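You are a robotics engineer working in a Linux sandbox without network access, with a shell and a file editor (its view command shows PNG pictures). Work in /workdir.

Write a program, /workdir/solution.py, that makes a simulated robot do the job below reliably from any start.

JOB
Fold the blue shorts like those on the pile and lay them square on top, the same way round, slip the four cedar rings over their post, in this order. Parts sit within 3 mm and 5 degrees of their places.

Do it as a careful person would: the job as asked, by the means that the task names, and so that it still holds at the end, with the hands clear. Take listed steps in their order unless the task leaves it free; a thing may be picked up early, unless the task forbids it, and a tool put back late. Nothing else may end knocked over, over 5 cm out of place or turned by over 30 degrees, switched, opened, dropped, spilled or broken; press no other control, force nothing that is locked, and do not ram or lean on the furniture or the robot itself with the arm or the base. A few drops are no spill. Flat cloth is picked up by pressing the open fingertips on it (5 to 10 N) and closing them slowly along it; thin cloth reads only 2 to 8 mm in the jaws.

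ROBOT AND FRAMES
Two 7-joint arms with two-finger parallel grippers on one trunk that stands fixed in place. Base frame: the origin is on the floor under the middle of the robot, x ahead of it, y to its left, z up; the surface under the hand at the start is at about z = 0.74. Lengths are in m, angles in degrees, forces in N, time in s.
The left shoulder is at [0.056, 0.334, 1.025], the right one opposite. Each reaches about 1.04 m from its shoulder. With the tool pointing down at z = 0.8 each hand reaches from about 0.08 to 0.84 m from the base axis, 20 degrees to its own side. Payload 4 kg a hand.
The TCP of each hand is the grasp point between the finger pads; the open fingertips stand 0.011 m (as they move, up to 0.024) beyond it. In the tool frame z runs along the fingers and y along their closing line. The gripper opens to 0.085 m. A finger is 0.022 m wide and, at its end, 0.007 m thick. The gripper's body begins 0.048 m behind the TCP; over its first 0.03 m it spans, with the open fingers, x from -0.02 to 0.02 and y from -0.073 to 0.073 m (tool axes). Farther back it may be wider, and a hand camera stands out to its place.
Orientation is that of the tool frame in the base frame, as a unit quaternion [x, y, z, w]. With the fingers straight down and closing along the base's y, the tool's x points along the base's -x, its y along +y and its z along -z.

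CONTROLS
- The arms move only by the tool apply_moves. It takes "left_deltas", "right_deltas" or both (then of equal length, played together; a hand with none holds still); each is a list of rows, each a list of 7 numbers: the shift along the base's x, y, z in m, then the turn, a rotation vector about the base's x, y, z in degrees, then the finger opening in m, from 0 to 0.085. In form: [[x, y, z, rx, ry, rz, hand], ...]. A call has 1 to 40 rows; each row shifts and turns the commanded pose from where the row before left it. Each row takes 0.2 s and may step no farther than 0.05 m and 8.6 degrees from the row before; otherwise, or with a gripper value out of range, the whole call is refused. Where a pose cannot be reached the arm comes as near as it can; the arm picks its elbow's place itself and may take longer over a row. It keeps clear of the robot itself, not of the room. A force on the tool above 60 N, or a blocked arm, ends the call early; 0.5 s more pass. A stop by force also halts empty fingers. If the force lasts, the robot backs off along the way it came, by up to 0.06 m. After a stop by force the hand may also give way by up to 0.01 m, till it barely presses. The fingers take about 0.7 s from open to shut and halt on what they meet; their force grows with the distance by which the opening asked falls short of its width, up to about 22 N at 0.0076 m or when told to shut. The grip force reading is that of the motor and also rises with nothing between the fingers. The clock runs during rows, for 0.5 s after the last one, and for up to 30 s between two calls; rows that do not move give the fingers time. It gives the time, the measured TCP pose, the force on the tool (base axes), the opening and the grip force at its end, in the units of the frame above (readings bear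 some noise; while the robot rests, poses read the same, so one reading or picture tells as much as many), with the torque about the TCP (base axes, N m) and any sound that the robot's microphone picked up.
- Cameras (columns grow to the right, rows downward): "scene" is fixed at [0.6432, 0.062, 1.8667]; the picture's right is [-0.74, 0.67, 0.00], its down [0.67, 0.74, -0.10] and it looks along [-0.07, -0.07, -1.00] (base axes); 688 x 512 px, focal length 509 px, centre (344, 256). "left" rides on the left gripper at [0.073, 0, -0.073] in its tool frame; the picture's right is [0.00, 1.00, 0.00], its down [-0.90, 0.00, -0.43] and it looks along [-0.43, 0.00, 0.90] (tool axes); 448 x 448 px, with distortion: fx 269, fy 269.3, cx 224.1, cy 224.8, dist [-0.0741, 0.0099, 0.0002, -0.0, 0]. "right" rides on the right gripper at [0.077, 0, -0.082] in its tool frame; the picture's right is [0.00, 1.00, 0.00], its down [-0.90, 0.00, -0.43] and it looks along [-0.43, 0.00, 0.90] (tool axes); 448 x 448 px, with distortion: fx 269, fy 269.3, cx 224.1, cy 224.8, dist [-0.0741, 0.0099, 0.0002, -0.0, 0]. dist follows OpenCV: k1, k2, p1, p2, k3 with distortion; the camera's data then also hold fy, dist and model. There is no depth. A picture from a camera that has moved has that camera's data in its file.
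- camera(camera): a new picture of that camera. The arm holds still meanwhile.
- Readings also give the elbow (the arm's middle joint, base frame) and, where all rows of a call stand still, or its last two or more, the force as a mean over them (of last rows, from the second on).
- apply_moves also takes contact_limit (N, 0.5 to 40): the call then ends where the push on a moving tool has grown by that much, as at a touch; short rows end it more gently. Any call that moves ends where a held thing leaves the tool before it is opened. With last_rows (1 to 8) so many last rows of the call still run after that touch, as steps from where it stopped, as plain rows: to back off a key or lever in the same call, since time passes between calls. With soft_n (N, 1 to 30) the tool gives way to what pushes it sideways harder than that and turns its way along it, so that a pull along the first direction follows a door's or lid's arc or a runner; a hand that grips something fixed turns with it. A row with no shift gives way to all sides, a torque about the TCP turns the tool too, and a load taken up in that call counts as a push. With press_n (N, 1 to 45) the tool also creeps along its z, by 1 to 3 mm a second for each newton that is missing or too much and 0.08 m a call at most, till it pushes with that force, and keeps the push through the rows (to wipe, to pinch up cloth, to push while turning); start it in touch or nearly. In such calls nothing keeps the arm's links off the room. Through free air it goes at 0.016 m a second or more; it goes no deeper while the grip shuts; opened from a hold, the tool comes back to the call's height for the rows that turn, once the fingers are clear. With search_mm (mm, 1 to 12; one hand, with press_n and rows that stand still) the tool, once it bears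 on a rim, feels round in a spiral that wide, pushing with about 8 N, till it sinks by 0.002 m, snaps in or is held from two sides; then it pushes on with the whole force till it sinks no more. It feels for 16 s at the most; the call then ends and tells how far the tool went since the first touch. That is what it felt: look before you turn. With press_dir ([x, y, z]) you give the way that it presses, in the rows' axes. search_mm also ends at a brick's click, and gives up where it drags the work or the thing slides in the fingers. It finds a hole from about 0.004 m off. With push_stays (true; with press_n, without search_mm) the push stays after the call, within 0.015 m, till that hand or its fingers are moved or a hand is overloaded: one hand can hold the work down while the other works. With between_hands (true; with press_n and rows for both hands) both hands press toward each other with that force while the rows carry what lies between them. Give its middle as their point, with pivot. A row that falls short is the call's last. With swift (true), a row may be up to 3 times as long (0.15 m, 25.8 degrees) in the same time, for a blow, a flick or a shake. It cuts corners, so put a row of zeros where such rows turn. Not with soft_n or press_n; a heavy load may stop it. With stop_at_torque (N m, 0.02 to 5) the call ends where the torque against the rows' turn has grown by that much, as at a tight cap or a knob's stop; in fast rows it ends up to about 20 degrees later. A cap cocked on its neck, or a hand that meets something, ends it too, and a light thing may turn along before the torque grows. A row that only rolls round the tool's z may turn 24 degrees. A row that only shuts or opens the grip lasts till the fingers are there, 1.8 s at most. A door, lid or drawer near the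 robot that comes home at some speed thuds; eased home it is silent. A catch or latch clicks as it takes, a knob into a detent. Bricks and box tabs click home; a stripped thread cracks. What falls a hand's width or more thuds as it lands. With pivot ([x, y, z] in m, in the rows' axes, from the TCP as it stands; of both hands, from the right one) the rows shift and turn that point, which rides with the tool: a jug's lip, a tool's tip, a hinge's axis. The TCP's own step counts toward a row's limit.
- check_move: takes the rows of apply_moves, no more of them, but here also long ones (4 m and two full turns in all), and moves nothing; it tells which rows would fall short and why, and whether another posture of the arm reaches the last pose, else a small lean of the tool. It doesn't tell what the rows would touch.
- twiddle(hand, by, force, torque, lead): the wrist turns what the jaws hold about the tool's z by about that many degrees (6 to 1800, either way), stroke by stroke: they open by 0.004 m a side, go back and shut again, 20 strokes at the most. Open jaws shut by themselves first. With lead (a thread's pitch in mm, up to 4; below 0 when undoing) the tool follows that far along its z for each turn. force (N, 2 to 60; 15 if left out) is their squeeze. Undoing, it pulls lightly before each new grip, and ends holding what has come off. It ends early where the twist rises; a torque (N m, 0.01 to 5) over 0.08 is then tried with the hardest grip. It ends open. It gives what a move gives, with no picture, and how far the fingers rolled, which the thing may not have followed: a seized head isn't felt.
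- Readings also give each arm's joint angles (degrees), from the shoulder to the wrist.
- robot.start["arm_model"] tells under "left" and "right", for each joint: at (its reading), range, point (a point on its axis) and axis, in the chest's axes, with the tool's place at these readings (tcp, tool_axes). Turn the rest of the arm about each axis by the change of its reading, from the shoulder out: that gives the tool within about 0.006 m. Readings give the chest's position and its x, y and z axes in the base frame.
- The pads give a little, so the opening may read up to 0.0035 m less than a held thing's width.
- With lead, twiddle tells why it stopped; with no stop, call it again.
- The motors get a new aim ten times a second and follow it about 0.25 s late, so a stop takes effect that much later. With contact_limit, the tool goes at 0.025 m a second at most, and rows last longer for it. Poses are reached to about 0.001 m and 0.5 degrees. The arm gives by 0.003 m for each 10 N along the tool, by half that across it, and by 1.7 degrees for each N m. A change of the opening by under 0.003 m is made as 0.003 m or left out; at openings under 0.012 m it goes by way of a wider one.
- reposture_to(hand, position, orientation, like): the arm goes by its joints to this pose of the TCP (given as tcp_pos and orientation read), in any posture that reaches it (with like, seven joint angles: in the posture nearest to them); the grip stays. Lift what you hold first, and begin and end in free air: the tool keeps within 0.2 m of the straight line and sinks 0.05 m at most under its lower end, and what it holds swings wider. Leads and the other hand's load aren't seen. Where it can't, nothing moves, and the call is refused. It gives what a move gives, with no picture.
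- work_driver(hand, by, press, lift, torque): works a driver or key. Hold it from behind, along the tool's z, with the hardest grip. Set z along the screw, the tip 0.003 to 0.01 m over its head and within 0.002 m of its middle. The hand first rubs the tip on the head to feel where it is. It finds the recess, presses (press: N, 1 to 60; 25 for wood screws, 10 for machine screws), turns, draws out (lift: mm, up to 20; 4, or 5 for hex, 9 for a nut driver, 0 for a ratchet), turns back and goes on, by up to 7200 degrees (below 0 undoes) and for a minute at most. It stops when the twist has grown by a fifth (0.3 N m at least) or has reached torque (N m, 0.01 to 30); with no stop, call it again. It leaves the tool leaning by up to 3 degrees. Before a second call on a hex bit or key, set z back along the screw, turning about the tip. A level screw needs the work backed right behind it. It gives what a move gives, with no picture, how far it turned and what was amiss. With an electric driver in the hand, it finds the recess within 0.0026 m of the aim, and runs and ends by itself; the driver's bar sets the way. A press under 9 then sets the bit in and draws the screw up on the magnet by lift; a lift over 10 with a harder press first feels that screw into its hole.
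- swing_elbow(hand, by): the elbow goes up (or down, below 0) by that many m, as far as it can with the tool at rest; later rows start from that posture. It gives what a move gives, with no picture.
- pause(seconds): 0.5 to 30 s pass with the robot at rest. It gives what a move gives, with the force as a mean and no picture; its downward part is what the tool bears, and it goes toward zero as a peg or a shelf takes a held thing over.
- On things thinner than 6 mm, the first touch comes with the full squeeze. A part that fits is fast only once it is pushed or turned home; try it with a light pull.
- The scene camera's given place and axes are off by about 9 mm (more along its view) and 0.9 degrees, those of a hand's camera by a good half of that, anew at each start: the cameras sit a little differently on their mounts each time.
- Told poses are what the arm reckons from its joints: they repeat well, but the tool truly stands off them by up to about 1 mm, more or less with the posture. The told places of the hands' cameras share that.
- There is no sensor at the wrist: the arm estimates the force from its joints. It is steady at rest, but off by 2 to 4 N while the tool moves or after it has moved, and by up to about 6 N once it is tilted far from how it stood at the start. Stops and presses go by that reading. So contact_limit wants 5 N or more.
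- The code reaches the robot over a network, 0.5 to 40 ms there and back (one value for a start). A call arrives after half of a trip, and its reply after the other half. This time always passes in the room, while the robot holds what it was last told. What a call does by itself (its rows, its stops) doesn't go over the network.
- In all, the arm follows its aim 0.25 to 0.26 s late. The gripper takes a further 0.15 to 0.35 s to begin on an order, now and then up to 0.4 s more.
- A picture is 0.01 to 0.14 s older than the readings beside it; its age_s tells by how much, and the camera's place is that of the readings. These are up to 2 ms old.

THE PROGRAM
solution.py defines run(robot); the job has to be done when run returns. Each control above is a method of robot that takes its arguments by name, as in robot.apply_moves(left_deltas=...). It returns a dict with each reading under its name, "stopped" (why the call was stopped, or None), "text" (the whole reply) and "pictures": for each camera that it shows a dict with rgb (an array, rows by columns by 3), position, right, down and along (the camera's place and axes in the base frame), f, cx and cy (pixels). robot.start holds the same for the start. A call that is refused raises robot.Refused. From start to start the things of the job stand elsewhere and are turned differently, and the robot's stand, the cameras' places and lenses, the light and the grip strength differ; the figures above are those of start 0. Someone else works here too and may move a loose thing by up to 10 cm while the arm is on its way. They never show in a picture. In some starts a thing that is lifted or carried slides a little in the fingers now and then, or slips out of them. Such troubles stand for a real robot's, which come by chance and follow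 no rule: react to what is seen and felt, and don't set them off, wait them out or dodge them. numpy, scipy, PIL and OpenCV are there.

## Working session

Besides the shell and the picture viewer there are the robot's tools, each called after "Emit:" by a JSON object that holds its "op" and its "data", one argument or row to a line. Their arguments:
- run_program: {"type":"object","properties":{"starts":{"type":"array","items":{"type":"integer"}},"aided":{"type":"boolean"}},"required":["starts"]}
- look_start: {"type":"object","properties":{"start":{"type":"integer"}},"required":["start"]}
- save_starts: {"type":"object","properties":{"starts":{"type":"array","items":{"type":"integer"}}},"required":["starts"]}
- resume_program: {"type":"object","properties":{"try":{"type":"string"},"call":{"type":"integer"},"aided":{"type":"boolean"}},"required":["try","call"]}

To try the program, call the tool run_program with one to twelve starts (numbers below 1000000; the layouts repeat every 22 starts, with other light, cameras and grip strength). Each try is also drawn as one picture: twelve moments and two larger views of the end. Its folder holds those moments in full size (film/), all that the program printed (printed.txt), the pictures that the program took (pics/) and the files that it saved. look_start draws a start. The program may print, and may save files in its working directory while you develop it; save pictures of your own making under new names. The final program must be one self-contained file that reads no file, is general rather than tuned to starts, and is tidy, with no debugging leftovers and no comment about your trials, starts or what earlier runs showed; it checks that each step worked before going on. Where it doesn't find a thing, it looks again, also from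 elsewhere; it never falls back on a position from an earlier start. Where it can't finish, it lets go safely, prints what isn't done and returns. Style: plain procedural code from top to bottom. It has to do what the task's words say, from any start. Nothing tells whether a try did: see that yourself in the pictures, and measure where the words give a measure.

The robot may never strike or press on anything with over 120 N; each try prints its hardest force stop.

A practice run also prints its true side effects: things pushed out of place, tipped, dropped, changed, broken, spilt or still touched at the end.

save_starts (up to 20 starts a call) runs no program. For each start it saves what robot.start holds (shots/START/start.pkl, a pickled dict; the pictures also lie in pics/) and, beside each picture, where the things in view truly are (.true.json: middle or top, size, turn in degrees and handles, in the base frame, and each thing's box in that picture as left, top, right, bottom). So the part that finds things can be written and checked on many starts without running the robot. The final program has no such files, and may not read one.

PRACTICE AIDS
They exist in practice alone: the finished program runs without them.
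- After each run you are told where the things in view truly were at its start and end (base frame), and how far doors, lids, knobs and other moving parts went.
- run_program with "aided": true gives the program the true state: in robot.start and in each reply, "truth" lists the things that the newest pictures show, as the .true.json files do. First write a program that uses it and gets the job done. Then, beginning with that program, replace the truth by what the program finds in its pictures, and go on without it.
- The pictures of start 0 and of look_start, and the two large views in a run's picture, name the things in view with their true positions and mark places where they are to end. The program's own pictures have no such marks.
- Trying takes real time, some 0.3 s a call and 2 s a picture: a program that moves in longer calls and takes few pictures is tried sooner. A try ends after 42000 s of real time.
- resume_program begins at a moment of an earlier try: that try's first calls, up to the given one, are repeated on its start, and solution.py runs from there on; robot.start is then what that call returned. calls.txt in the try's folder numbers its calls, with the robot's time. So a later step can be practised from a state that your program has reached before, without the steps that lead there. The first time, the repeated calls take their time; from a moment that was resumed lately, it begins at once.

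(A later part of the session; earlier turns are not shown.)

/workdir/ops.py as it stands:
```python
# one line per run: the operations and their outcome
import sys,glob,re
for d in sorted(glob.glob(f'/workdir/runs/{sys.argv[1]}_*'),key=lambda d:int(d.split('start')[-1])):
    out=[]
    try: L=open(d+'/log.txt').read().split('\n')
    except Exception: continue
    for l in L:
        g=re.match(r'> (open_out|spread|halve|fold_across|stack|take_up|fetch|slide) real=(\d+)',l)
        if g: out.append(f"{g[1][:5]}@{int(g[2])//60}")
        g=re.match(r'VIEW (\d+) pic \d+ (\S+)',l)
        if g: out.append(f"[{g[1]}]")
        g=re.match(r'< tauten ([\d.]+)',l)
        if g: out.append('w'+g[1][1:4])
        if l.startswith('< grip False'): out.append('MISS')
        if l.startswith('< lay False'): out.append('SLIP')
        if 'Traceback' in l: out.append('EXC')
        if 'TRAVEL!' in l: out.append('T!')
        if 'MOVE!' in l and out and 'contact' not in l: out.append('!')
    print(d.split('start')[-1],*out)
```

Emit:
{"op": "run_program", "data": {
  "starts": [6052,6057,6063,6064,6074,6053,6060,6070,6075,6059,6061,6069],
  "aided": true
}}

```text
start 6052: the program ran to its end; ended at 582 s after 227 calls; force stops 0; side effects: garden shorts pile was pushed out of place; picture: runs/031_start6052/film.png
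truly, at the start (base frame, m): blue shorts middle [0.514, 0.619, 0.766], its own corners (two of the hem, then the upper outer ends) [[0.484, 0.693, 0.741], [0.607, 0.568, 0.741], [0.503, 0.623, 0.761], [0.519, 0.651, 0.768]], the middle of its top edge [0.497, 0.699, 0.764], 21% lying open; ring post middle [0.364, 0.749, 0.782], turned -136.0 degrees; cedar ring middle [0.288, 0.811, 0.747], turned -44.0 degrees; cedar ring middle [0.238, 0.725, 0.747], turned 93.0 degrees; cedar ring middle [0.647, 0.221, 0.747], turned 126.0 degrees; cedar ring middle [0.818, 0.164, 0.747], turned 125.0 degrees
truly, at the end (base frame, m): blue shorts middle [0.516, 0.533, 0.752], its own corners (two of the hem, then the upper outer ends) [[0.33, 0.69, 0.77], [0.323, 0.716, 0.743], [0.553, 0.317, 0.741], [0.549, 0.327, 0.771]], the middle of its top edge [0.707, 0.371, 0.745], 46% lying open; ring post middle [0.175, 0.858, 0.782], turned -113.0 degrees; cedar ring middle [0.272, 0.927, 0.747], turned -38.0 degrees; cedar ring middle [0.074, 0.926, 0.747], turned 116.0 degrees; cedar ring middle [0.159, 0.985, 0.747], turned -143.0 degrees
EXC

start 6057: the program ran to its end; ended at 699 s after 255 calls; force stops 0; side effects: garden shorts pile was pushed out of place; picture: runs/031_start6057/film.png
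truly, at the start (base frame, m): blue shorts middle [0.505, 0.635, 0.766], its own corners (two of the hem, then the upper outer ends) [[0.471, 0.709, 0.741], [0.601, 0.589, 0.741], [0.494, 0.64, 0.761], [0.508, 0.668, 0.768]], the middle of its top edge [0.483, 0.715, 0.764], 21% lying open; ring post middle [0.126, 0.746, 0.782], turned -104.0 degrees; cedar ring middle [0.249, 0.66, 0.747], turned -2.0 degrees; cedar ring middle [0.274, 0.776, 0.747], turned -45.0 degrees; cedar ring middle [0.54, 0.373, 0.747], turned -67.0 degrees; cedar ring middle [0.585, 0.211, 0.747], turned -70.0 degrees
truly, at the end (base frame, m): blue shorts middle [0.828, 0.156, 0.787], its own corners (two of the hem, then the upper outer ends) [[0.889, 0.01, 0.78], [0.872, 0.003, 0.773], [0.89, 0.034, 0.802], [0.927, 0.111, 0.781]], the middle of its top edge [0.969, 0.162, 0.788], 26% lying open; ring post middle [0.126, 0.746, 0.782], turned -104.0 degrees; cedar ring middle [0.168, 0.861, 0.747], turned 10.0 degrees; cedar ring middle [0.203, 0.952, 0.747], turned -40.0 degrees; cedar ring middle [0.268, 0.872, 0.747], turned -4.0 degrees; cedar ring middle [0.056, 0.864, 0.747], turned 46.0 degrees; folded shorts middle [0.81, 0.139, 0.764], turned -105.0 degrees; folded shorts middle [0.807, 0.168, 0.748], turned -107.0 degrees
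EXC

start 6063: the program ran to its end; ended at 679 s after 273 calls; force stops 0; side effects: garden shorts pile was pushed out of place; picture: runs/031_start6063/film.png
truly, at the start (base frame, m): blue shorts middle [0.564, 0.532, 0.766], its own corners (two of the hem, then the upper outer ends) [[0.516, 0.597, 0.741], [0.667, 0.506, 0.741], [0.552, 0.534, 0.761], [0.561, 0.564, 0.768]], the middle of its top edge [0.527, 0.606, 0.764], 21% lying open; ring post middle [0.263, 0.916, 0.782], turned -98.0 degrees; cedar ring middle [0.299, 0.79, 0.747], turned -150.0 degrees; cedar ring middle [0.287, 0.652, 0.747], turned 84.0 degrees; cedar ring middle [0.638, 0.212, 0.747], turned 120.0 degrees; cedar ring middle [0.832, 0.059, 0.747], turned -141.0 degrees
truly, at the end (base frame, m): blue shorts middle [0.526, 0.631, 0.749], its own corners (two of the hem, then the upper outer ends) [[0.539, 0.35, 0.745], [0.832, 0.689, 0.742], [0.458, 0.902, 0.756], [0.397, 0.566, 0.743]], the middle of its top edge [0.444, 0.728, 0.743], 72% lying open; ring post middle [0.181, 0.828, 0.782], turned -93.0 degrees; cedar ring middle [0.364, 0.983, 0.747], turned -57.0 degrees
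EXC

start 6064: the program ran to its end; ended at 871 s after 355 calls; force stops 0; side effects: garden shorts pile was pushed out of place; picture: runs/031_start6064/film.png
truly, at the start (base frame, m): blue shorts middle [0.595, 0.501, 0.766], its own corners (two of the hem, then the upper outer ends) [[0.565, 0.575, 0.741], [0.689, 0.45, 0.741], [0.584, 0.505, 0.761], [0.6, 0.533, 0.768]], the middle of its top edge [0.577, 0.581, 0.764], 21% lying open; ring post middle [0.405, 0.7, 0.782], turned -164.0 degrees; cedar ring middle [0.295, 0.58, 0.747], turned 172.0 degrees; cedar ring middle [0.349, 0.821, 0.747], turned -31.0 degrees; cedar ring middle [0.756, 0.406, 0.747], turned 129.0 degrees; cedar ring middle [0.565, 0.268, 0.747], turned 0.0 degrees
truly, at the end (base frame, m): blue shorts middle [0.591, 0.508, 0.747], its own corners (two of the hem, then the upper outer ends) [[0.795, 0.322, 0.778], [0.833, 0.728, 0.757], [0.36, 0.665, 0.742], [0.37, 0.319, 0.73]], the middle of its top edge [0.359, 0.488, 0.745], 82% lying open; ring post middle [0.224, 0.787, 0.782], turned -140.0 degrees; cedar ring middle [0.097, 0.8, 0.747], turned -132.0 degrees; cedar ring middle [0.181, 0.914, 0.747], turned -11.0 degrees; cedar ring middle [0.308, 0.984, 0.747], turned -116.0 degrees; cedar ring middle [0.28, 0.9, 0.747], turned 79.0 degrees
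EXC

start 6074: the program ran to its end; ended at 447 s after 176 calls; force stops 0; side effects: garden shorts pile was pushed out of place; picture: runs/031_start6074/film.png
truly, at the start (base frame, m): blue shorts middle [0.514, 0.619, 0.766], its own corners (two of the hem, then the upper outer ends) [[0.484, 0.693, 0.741], [0.607, 0.568, 0.741], [0.503, 0.623, 0.761], [0.519, 0.651, 0.768]], the middle of its top edge [0.497, 0.699, 0.764], 21% lying open; ring post middle [0.364, 0.749, 0.782], turned -136.0 degrees; cedar ring middle [0.288, 0.811, 0.747], turned -44.0 degrees; cedar ring middle [0.238, 0.725, 0.747], turned 93.0 degrees; cedar ring middle [0.647, 0.221, 0.747], turned 126.0 degrees; cedar ring middle [0.818, 0.164, 0.747], turned 125.0 degrees
truly, at the end (base frame, m): blue shorts middle [0.829, 0.22, 0.787], its own corners (two of the hem, then the upper outer ends) [[0.863, 0.085, 0.791], [0.82, 0.072, 0.774], [0.913, 0.112, 0.813], [0.894, 0.108, 0.778]], the middle of its top edge [1.0, 0.203, 0.774], 27% lying open; ring post middle [0.164, 0.846, 0.782], turned -112.0 degrees; cedar ring middle [0.136, 0.987, 0.747], turned -25.0 degrees; cedar ring middle [0.221, 0.959, 0.747], turned 104.0 degrees; cedar ring middle [0.065, 0.918, 0.747], turned -134.0 degrees; cedar ring middle [0.306, 0.902, 0.747], turned -157.0 degrees; folded shorts middle [0.836, 0.211, 0.764], turned -116.0 degrees; folded shorts middle [0.834, 0.225, 0.748], turned -119.0 degrees
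EXC

start 6053: the program ran to its end; ended at 575 s after 249 calls; force stops 0; side effects: garden shorts pile was pushed out of place; picture: runs/031_start6053/film.png
truly, at the start (base frame, m): blue shorts middle [0.6, -0.447, 0.766], its own corners (two of the hem, then the upper outer ends) [[0.673, -0.414, 0.741], [0.553, -0.542, 0.741], [0.604, -0.436, 0.761], [0.632, -0.451, 0.768]], the middle of its top edge [0.679, -0.426, 0.764], 21% lying open; ring post middle [0.862, -0.115, 0.782], turned 4.0 degrees; cedar ring middle [0.729, -0.23, 0.747], turned -39.0 degrees; cedar ring middle [0.73, -0.105, 0.747], turned 137.0 degrees; cedar ring middle [0.451, -0.578, 0.747], turned -150.0 degrees; cedar ring middle [0.176, -0.706, 0.747], turned 61.0 degrees
truly, at the end (base frame, m): blue shorts middle [0.393, -0.611, 0.783], its own corners (two of the hem, then the upper outer ends) [[0.51, -0.721, 0.785], [0.489, -0.737, 0.787], [0.539, -0.65, 0.792], [0.524, -0.634, 0.776]], the middle of its top edge [0.515, -0.485, 0.787], 29% lying open; ring post middle [0.67, -0.815, 0.782], turned -44.0 degrees; cedar ring middle [0.487, -1.025, 0.747], turned -104.0 degrees; cedar ring middle [0.585, -0.926, 0.747], turned 52.0 degrees; cedar ring middle [0.035, -0.83, 0.747], turned 148.0 degrees; cedar ring middle [0.048, -0.927, 0.747], turned 43.0 degrees; folded shorts middle [0.427, -0.631, 0.764], turned -74.0 degrees; folded shorts middle [0.424, -0.614, 0.748], turned -78.0 degrees
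EXC

start 6060: the program ran to its end; ended at 381 s after 149 calls; force stops 0; side effects: garden shorts pile was pushed out of place; picture: runs/031_start6060/film.png
truly, at the start (base frame, m): blue shorts middle [0.517, -0.508, 0.766], its own corners (two of the hem, then the upper outer ends) [[0.57, -0.448, 0.741], [0.513, -0.614, 0.741], [0.516, -0.496, 0.761], [0.548, -0.498, 0.768]], the middle of its top edge [0.581, -0.457, 0.764], 21% lying open; ring post middle [0.764, -0.334, 0.782], turned 92.0 degrees; cedar ring middle [0.615, -0.188, 0.747], turned -102.0 degrees; cedar ring middle [0.724, -0.197, 0.747], turned 117.0 degrees; cedar ring middle [0.342, -0.513, 0.747], turned -31.0 degrees; cedar ring middle [0.092, -0.848, 0.747], turned -116.0 degrees
truly, at the end (base frame, m): blue shorts middle [0.676, -0.22, 0.749], its own corners (two of the hem, then the upper outer ends) [[0.513, -0.341, 0.741], [0.576, -0.497, 0.756], [0.85, -0.106, 0.767], [0.849, -0.054, 0.759]], the middle of its top edge [0.74, 0.014, 0.762], 46% lying open; ring post middle [0.599, -0.71, 0.782], turned 0.0 degrees; cedar ring middle [-0.054, -0.979, 0.747], turned 144.0 degrees; cedar ring middle [0.031, -0.922, 0.747], turned 12.0 degrees; cedar ring middle [0.128, -0.765, 0.747], turned -79.0 degrees; cedar ring middle [0.092, -0.848, 0.747], turned -116.0 degrees; folded shorts middle [0.431, -0.637, 0.764], turned -79.0 degrees; folded shorts middle [0.429, -0.612, 0.748], turned -81.0 degrees
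EXC

start 6070: the program ran to its end; ended at 455 s after 182 calls; force stops 0; side effects: garden shorts pile was pushed out of place; picture: runs/031_start6070/film.png
truly, at the start (base frame, m): blue shorts middle [0.595, -0.546, 0.766], its own corners (two of the hem, then the upper outer ends) [[0.67, -0.514, 0.741], [0.546, -0.64, 0.741], [0.6, -0.535, 0.761], [0.627, -0.55, 0.768]], the middle of its top edge [0.675, -0.527, 0.764], 21% lying open; ring post middle [0.927, -0.315, 0.782], turned -23.0 degrees; cedar ring middle [0.708, -0.173, 0.747], turned -179.0 degrees; cedar ring middle [0.768, -0.435, 0.747], turned -169.0 degrees; cedar ring middle [0.32, -0.523, 0.747], turned 12.0 degrees; cedar ring middle [0.145, -0.681, 0.747], turned 107.0 degrees; folded shorts middle [0.405, -0.814, 0.764], turned -135.0 degrees; folded shorts middle [0.399, -0.808, 0.748], turned -138.0 degrees
truly, at the end (base frame, m): blue shorts middle [0.692, -0.197, 0.751], its own corners (two of the hem, then the upper outer ends) [[0.536, -0.359, 0.745], [0.6, -0.457, 0.754], [0.858, -0.067, 0.775], [0.869, -0.04, 0.741]], the middle of its top edge [0.747, 0.034, 0.768], 43% lying open; ring post middle [0.26, -1.005, 0.782], turned -98.0 degrees; cedar ring middle [0.175, -0.923, 0.747], turned 87.0 degrees; cedar ring middle [0.09, -0.953, 0.747], turned 112.0 degrees; cedar ring middle [0.004, -0.925, 0.747], turned -48.0 degrees; cedar ring middle [0.145, -0.681, 0.747], turned 107.0 degrees; folded shorts middle [0.426, -0.604, 0.764], turned -82.0 degrees; folded shorts middle [0.425, -0.583, 0.748], turned -86.0 degrees
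EXC

start 6075: the program ran to its end; ended at 399 s after 167 calls; force stops 0; side effects: garden shorts pile was pushed out of place; picture: runs/031_start6075/film.png
truly, at the start (base frame, m): blue shorts middle [0.6, -0.447, 0.766], its own corners (two of the hem, then the upper outer ends) [[0.673, -0.414, 0.741], [0.553, -0.542, 0.741], [0.604, -0.436, 0.761], [0.632, -0.451, 0.768]], the middle of its top edge [0.679, -0.426, 0.764], 21% lying open; ring post middle [0.862, -0.115, 0.782], turned 4.0 degrees; cedar ring middle [0.729, -0.23, 0.747], turned -39.0 degrees; cedar ring middle [0.73, -0.105, 0.747], turned 137.0 degrees; cedar ring middle [0.451, -0.578, 0.747], turned -150.0 degrees; cedar ring middle [0.176, -0.706, 0.747], turned 61.0 degrees; folded shorts middle [0.326, -0.866, 0.764], turned -137.0 degrees; folded shorts middle [0.321, -0.859, 0.748], turned -139.0 degrees
truly, at the end (base frame, m): blue shorts middle [0.673, -0.223, 0.749], its own corners (two of the hem, then the upper outer ends) [[0.627, -0.498, 0.746], [0.667, -0.466, 0.754], [0.813, -0.048, 0.746], [0.822, -0.076, 0.741]], the middle of its top edge [0.714, 0.011, 0.729], 47% lying open; ring post middle [0.827, -0.008, 0.782], turned 11.0 degrees; cedar ring middle [0.626, -0.83, 0.747], turned -88.0 degrees; cedar ring middle [0.724, -0.787, 0.747], turned 83.0 degrees; cedar ring middle [0.046, -0.931, 0.747], turned 150.0 degrees; cedar ring middle [0.176, -0.706, 0.747], turned 61.0 degrees; folded shorts middle [0.457, -0.634, 0.764], turned -78.0 degrees; folded shorts middle [0.455, -0.617, 0.748], turned -82.0 degrees
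EXC

start 6059: the program ran to its end; ended at 461 s after 183 calls; force stops 0; side effects: garden shorts pile was pushed out of place; picture: runs/031_start6059/film.png
truly, at the start (base frame, m): blue shorts middle [0.729, -0.045, 0.766], its own corners (two of the hem, then the upper outer ends) [[0.761, 0.029, 0.741], [0.757, -0.147, 0.741], [0.725, -0.034, 0.761], [0.755, -0.026, 0.768]], the middle of its top edge [0.774, 0.024, 0.764], 21% lying open; ring post middle [0.737, 0.387, 0.782], turned -162.0 degrees; cedar ring middle [0.557, 0.298, 0.747], turned -118.0 degrees; cedar ring middle [0.636, 0.182, 0.747], turned -151.0 degrees; cedar ring middle [0.578, -0.354, 0.747], turned 61.0 degrees; cedar ring middle [0.55, -0.151, 0.747], turned 99.0 degrees
truly, at the end (base frame, m): blue shorts middle [0.642, -0.461, 0.784], its own corners (two of the hem, then the upper outer ends) [[0.775, -0.556, 0.781], [0.738, -0.579, 0.784], [0.776, -0.464, 0.823], [0.788, -0.475, 0.791]], the middle of its top edge [0.743, -0.316, 0.792], 28% lying open; ring post middle [0.757, 0.649, 0.782], turned -142.0 degrees; cedar ring middle [0.677, -0.731, 0.747], turned 158.0 degrees; cedar ring middle [0.639, 0.669, 0.747], turned -106.0 degrees; cedar ring middle [0.598, -0.77, 0.747], turned 25.0 degrees; cedar ring middle [0.539, 0.63, 0.747], turned 175.0 degrees; folded shorts middle [0.66, -0.475, 0.764], turned -73.0 degrees; folded shorts middle [0.651, -0.467, 0.748], turned -76.0 degrees
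EXC

start 6061: the program ran to its end; ended at 623 s after 256 calls; force stops 0; side effects: garden shorts pile was pushed out of place; picture: runs/031_start6061/film.png
truly, at the start (base frame, m): blue shorts middle [0.687, -0.011, 0.766], its own corners (two of the hem, then the upper outer ends) [[0.717, 0.064, 0.741], [0.719, -0.112, 0.741], [0.683, 0.0, 0.761], [0.713, 0.009, 0.768]], the middle of its top edge [0.73, 0.059, 0.764], 21% lying open; ring post middle [0.757, 0.383, 0.782], turned -147.0 degrees; cedar ring middle [0.489, 0.225, 0.747], turned -121.0 degrees; cedar ring middle [0.625, 0.481, 0.747], turned -3.0 degrees; cedar ring middle [0.537, -0.319, 0.747], turned -75.0 degrees; cedar ring middle [0.492, -0.492, 0.747], turned 117.0 degrees
truly, at the end (base frame, m): blue shorts middle [0.631, -0.457, 0.784], its own corners (two of the hem, then the upper outer ends) [[0.758, -0.551, 0.782], [0.737, -0.578, 0.783], [0.779, -0.484, 0.778], [0.768, -0.458, 0.778]], the middle of its top edge [0.729, -0.313, 0.79], 28% lying open; ring post middle [0.69, 0.642, 0.782], turned -136.0 degrees; cedar ring middle [0.49, 0.681, 0.747], turned -67.0 degrees; cedar ring middle [0.57, 0.642, 0.747], turned 14.0 degrees; cedar ring middle [0.81, 0.661, 0.747], turned 3.0 degrees; folded shorts middle [0.652, -0.458, 0.764], turned -70.0 degrees; folded shorts middle [0.641, -0.448, 0.748], turned -73.0 degrees
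EXC

start 6069: the program ran to its end; ended at 487 s after 201 calls; force stops 0; side effects: garden shorts pile was pushed out of place; picture: runs/031_start6069/film.png
truly, at the start (base frame, m): blue shorts middle [0.67, -0.098, 0.766], its own corners (two of the hem, then the upper outer ends) [[0.691, -0.02, 0.741], [0.714, -0.195, 0.741], [0.664, -0.088, 0.761], [0.693, -0.076, 0.768]], the middle of its top edge [0.705, -0.024, 0.764], 21% lying open; ring post middle [0.536, 0.29, 0.782], turned 96.0 degrees; cedar ring middle [0.615, 0.15, 0.747], turned -29.0 degrees; cedar ring middle [0.72, 0.356, 0.747], turned -98.0 degrees; cedar ring middle [0.555, -0.345, 0.747], turned -166.0 degrees; cedar ring middle [0.581, -0.59, 0.747], turned 66.0 degrees
truly, at the end (base frame, m): blue shorts middle [0.684, -0.495, 0.785], its own corners (two of the hem, then the upper outer ends) [[0.832, -0.565, 0.781], [0.776, -0.578, 0.781], [0.821, -0.492, 0.808], [0.808, -0.5, 0.779]], the middle of its top edge [0.763, -0.351, 0.793], 26% lying open; ring post middle [0.568, 0.618, 0.782], turned 131.0 degrees; cedar ring middle [0.566, -0.681, 0.747], turned -111.0 degrees; cedar ring middle [0.508, -0.603, 0.747], turned 164.0 degrees; cedar ring middle [0.548, -0.783, 0.747], turned 50.0 degrees; folded shorts middle [0.706, -0.489, 0.764], turned -58.0 degrees; folded shorts middle [0.683, -0.472, 0.748], turned -61.0 degrees
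EXC
```

```bash
cd /workdir; export OMP_NUM_THREADS=1; python ops.py 031; python tb.py 031; python tb2.py 031; python tb3.py 031 | sed 's/   ;; /\n/g'; python nv.py 031
```

```text
6052 [1] [2] ! [3] [4] [5] open_@7 ! w.26 SLIP [6] open_@14 fetch@14 [7] open_@17 ! ! w.32 [8] take_@25 ! [9] open_@27 w.46 [10] sprea@32 ! w.31 [11] halve@37 slide@37 slide@37 ! w.40 [12] EXC
6053 [1] [2] ! [3] open_@7 ! w.41 ! [4] ! [5] [6] [7] [8] [9] sprea@20 w.32 [10] halve@25 slide@25 slide@25 w.43 [11] [12] stack@29 ! ! [13] EXC
6057 [1] [2] ! [3] [4] [5] open_@6 ! w.41 [6] open_@16 w.46 [7] open_@22 ! ! w.40 ! [8] sprea@26 ! w.26 ! SLIP [9] open_@29 w.47 [10] open_@34 ! w.41 [11] sprea@40 ! w.31 [12] halve@44 slide@44 slide@45 ! ! w.38 [13] [14] stack@47 [15] [16] stack@49 ! ! [17] EXC
6059 [1] [2] ! ! [3] [4] [5] open_@6 ! w.43 [6] sprea@16 w.32 [7] halve@22 slide@22 slide@22 ! w.42 [8] [9] stack@26 ! ! [10] EXC
6060 [1] [2] [3] open_@5 ! w.40 ! ! [4] ! ! [5] [6] sprea@15 w.31 [7] halve@21 slide@21 slide@21 ! w.43 [8] EXC
6061 [1] [2] ! ! T! ! ! ! ! ! ! ! [3] [4] open_@9 ! w.43 [5] sprea@19 w.32 [6] halve@25 slide@25 slide@25 ! ! w.42 [7] [8] stack@28 ! ! [9] EXC
6063 [1] [2] [3] [4] [5] [6] [7] [8] open_@7 ! w.38 [9] sprea@16 w.32 [10] open_@23 ! w.37 [11] open_@27 fetch@27 [12] sprea@28 ! w.19 [13] open_@32 fetch@32 [14] open_@34 fetch@34 [15] open_@35 ! w.44 [16] open_@39 ! w.37 [17] sprea@44 ! w.31 [18] open_@46 ! w.35 [19] EXC
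6064 [1] [2] ! ! ! ! [3] ! ! [4] [5] [6] [7] [8] [9] [10] [11] [12] open_@10 ! w.38 [13] open_@19 ! w.39 [14] sprea@24 w.33 [15] open_@27 MISS [16] sprea@28 ! w.25 [17] open_@33 ! w.43 ! ! ! [18] open_@37 ! w.46 [19] open_@41 w.48 [20] open_@44 ! w.43 [21] sprea@47 ! w.28 [22] EXC
6069 [1] [2] ! ! [3] [4] open_@7 ! w.43 [5] sprea@17 ! w.26 [6] halve@23 slide@23 slide@23 ! w.42 [7] [8] stack@27 ! ! [9] EXC
6070 [1] [2] ! [3] open_@5 ! w.42 SLIP ! [4] ! [5] [6] [7] [8] open_@17 fetch@17 [9] open_@19 w.46 [10] sprea@25 ! w.26 [11] halve@28 slide@28 slide@28 ! w.39 [12] EXC
6074 [1] [2] [3] [4] [5] open_@6 ! w.44 [6] sprea@18 ! w.31 [7] halve@24 slide@24 slide@24 w.43 [8] [9] stack@28 ! ! ! [10] EXC
6075 [1] [2] [3] open_@5 ! w.40 ! [4] [5] [6] [7] [8] sprea@16 ! w.28 [9] halve@22 slide@22 slide@22 ! w.38 [10] EXC
6053 11 F r hem [273, 281] [-227, -204] [2, 19] waist [173, 155] [11, 3] g [[6.3, 8.4], [2.7, 8.1]] end [258, 268, 197, 177]
6057 13 F l hem [264, 272] [-207, -197] [6, 12] waist [205, 118] [12, 22] g [[6.5, 4.4], [85.2, 84.8]] end [259, 270, 236, 152]
6057 15 F l hem [268, 275] [-203, -194] [6, 12] waist [207, 119] [11, 23] g [[8.0, 5.3], [3.6, 4.4]] end [259, 270, 236, 152]
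6059  8 T l hem [270, 282] [-222, -212] [1, 9] waist [172, 179] [38, 13] g [[8.1, 17.1], [3.3, 8.1]] end [261, 273, 172, 186]
6061  7 T l hem [270, 276] [-225, -210] [1, 19] waist [191, 169] [2, 3] g [[3.5, 6.4], [3.3, 5.9]] end [273, 292, 216, 188]
6069  7 F l hem [279, 254] [-221, -193] [3, 31] waist [179, 165] [24, 1] g [[3.6, 10.0], [3.6, 7.2]] end [280, 263, 212, 212]
6074  8 F l hem [260, 272] [-218, -215] [5, 23] waist [170, 179] [31, 6] g [[3.5, 24.0], [3.5, 6.8]] end [251, 282, 204, 216]
6052/11 l F true waist top/low  163 181 seen  192 186 hip  214 262 hem  250 262 neck   -2 -38 z  3 -> waist off    1 hem off    1
6053/10 r T true waist top/low  182 164 seen  196 199 hip  264 266 hem  272 276 neck   10 -47 z  4 -> waist off   18 hem off    8
6057/12 l T true waist top/low  205 117 seen  210 168 hip  253 217 hem  230 237 neck   54 -21 z  4 -> waist off   87 hem off    8
6059/7  l T true waist top/low  186 161 seen  204 196 hip  276 260 hem  245 256 neck   16 -48 z  5 -> waist off   -6 hem off   12
6060/7  r F true waist top/low  181 159 seen  189 197 hip  218 246 hem  222 285 neck    2 -44 z  3 -> waist off   39 hem off  157
6061/6  l T true waist top/low  194 163 seen  196 190 hip  267 258 hem  262 256 neck   15 -53 z  4 -> waist off   22 hem off    6
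6069/6  l T true waist top/low  108 169 seen  160 183 hip  234 254 hem  214 252 neck    0 -50 z  4 -> waist off   15 hem off  -24
6070/11 r F true waist top/low  166 163 seen  200 165 hip  277 153 hem  284 119 neck  -20 -56 z  1 -> waist off   12 hem off  115
6074/7  l T true waist top/low  163 135 seen  190 127 hip  257 270 hem  242 221 neck  -14 -49 z  3 -> waist off   -8 hem off   12
6075/9  r F true waist top/low  140 161 seen  168 203 hip  243 263 hem  241 256 neck  -30 -23 z  2 -> waist off  -24 hem off   12
6052 F lean 46 dz 2.5 F 4 | dz 2.9 F 6
6053 T lean 48 dz 3.6 F 4 | dz 4.3 F 7
6057 T lean 42 dz 2.5 F 7 | dz 3.3 F 6
6059 T lean 38 dz 2.6 F 6 | dz 4.8 F10
6060 F lean 42 dz 3.5 F 4 | dz 4.3 F 6
6061 T lean 13 dz 2.7 F 5 | dz 6.5 F12
6069 T lean  5 dz 2.2 F 5 | dz 2.7 F 6
6070 F lean 39 dz 2.5 F 6 | dz 2.9 F 8
6074 T lean 54 dz 3.8 F12 | dz 5.6 F14
6075 F lean 51 dz 3.7 F 6 | dz 6.9 F 9
6053/13  F seen n/f/l/r [26  5 16 -1] bare [ 6 10  5  3] beyond 20 crease 0.015 band -21
6057/17  F seen n/f/l/r [22  2  1 -1] bare [3 3 3 4] beyond 19 crease 0.016 band -32
6059/10  T seen n/f/l/r [12  4  3  0] bare [8 8 8 4] beyond 6 crease 0.017 band -15
6061/9   T seen n/f/l/r [15  3  2  1] bare [7 7 6 4] beyond 10 crease 0.011 band -21
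6069/9   F seen n/f/l/r [21  2  1 -3] bare [6 6 5 3] beyond 16 crease 0.014 band -26
6074/10  F seen n/f/l/r [ 6 19  1  1] bare [5 8 7 5] beyond 14 crease 0.014 band -11
```

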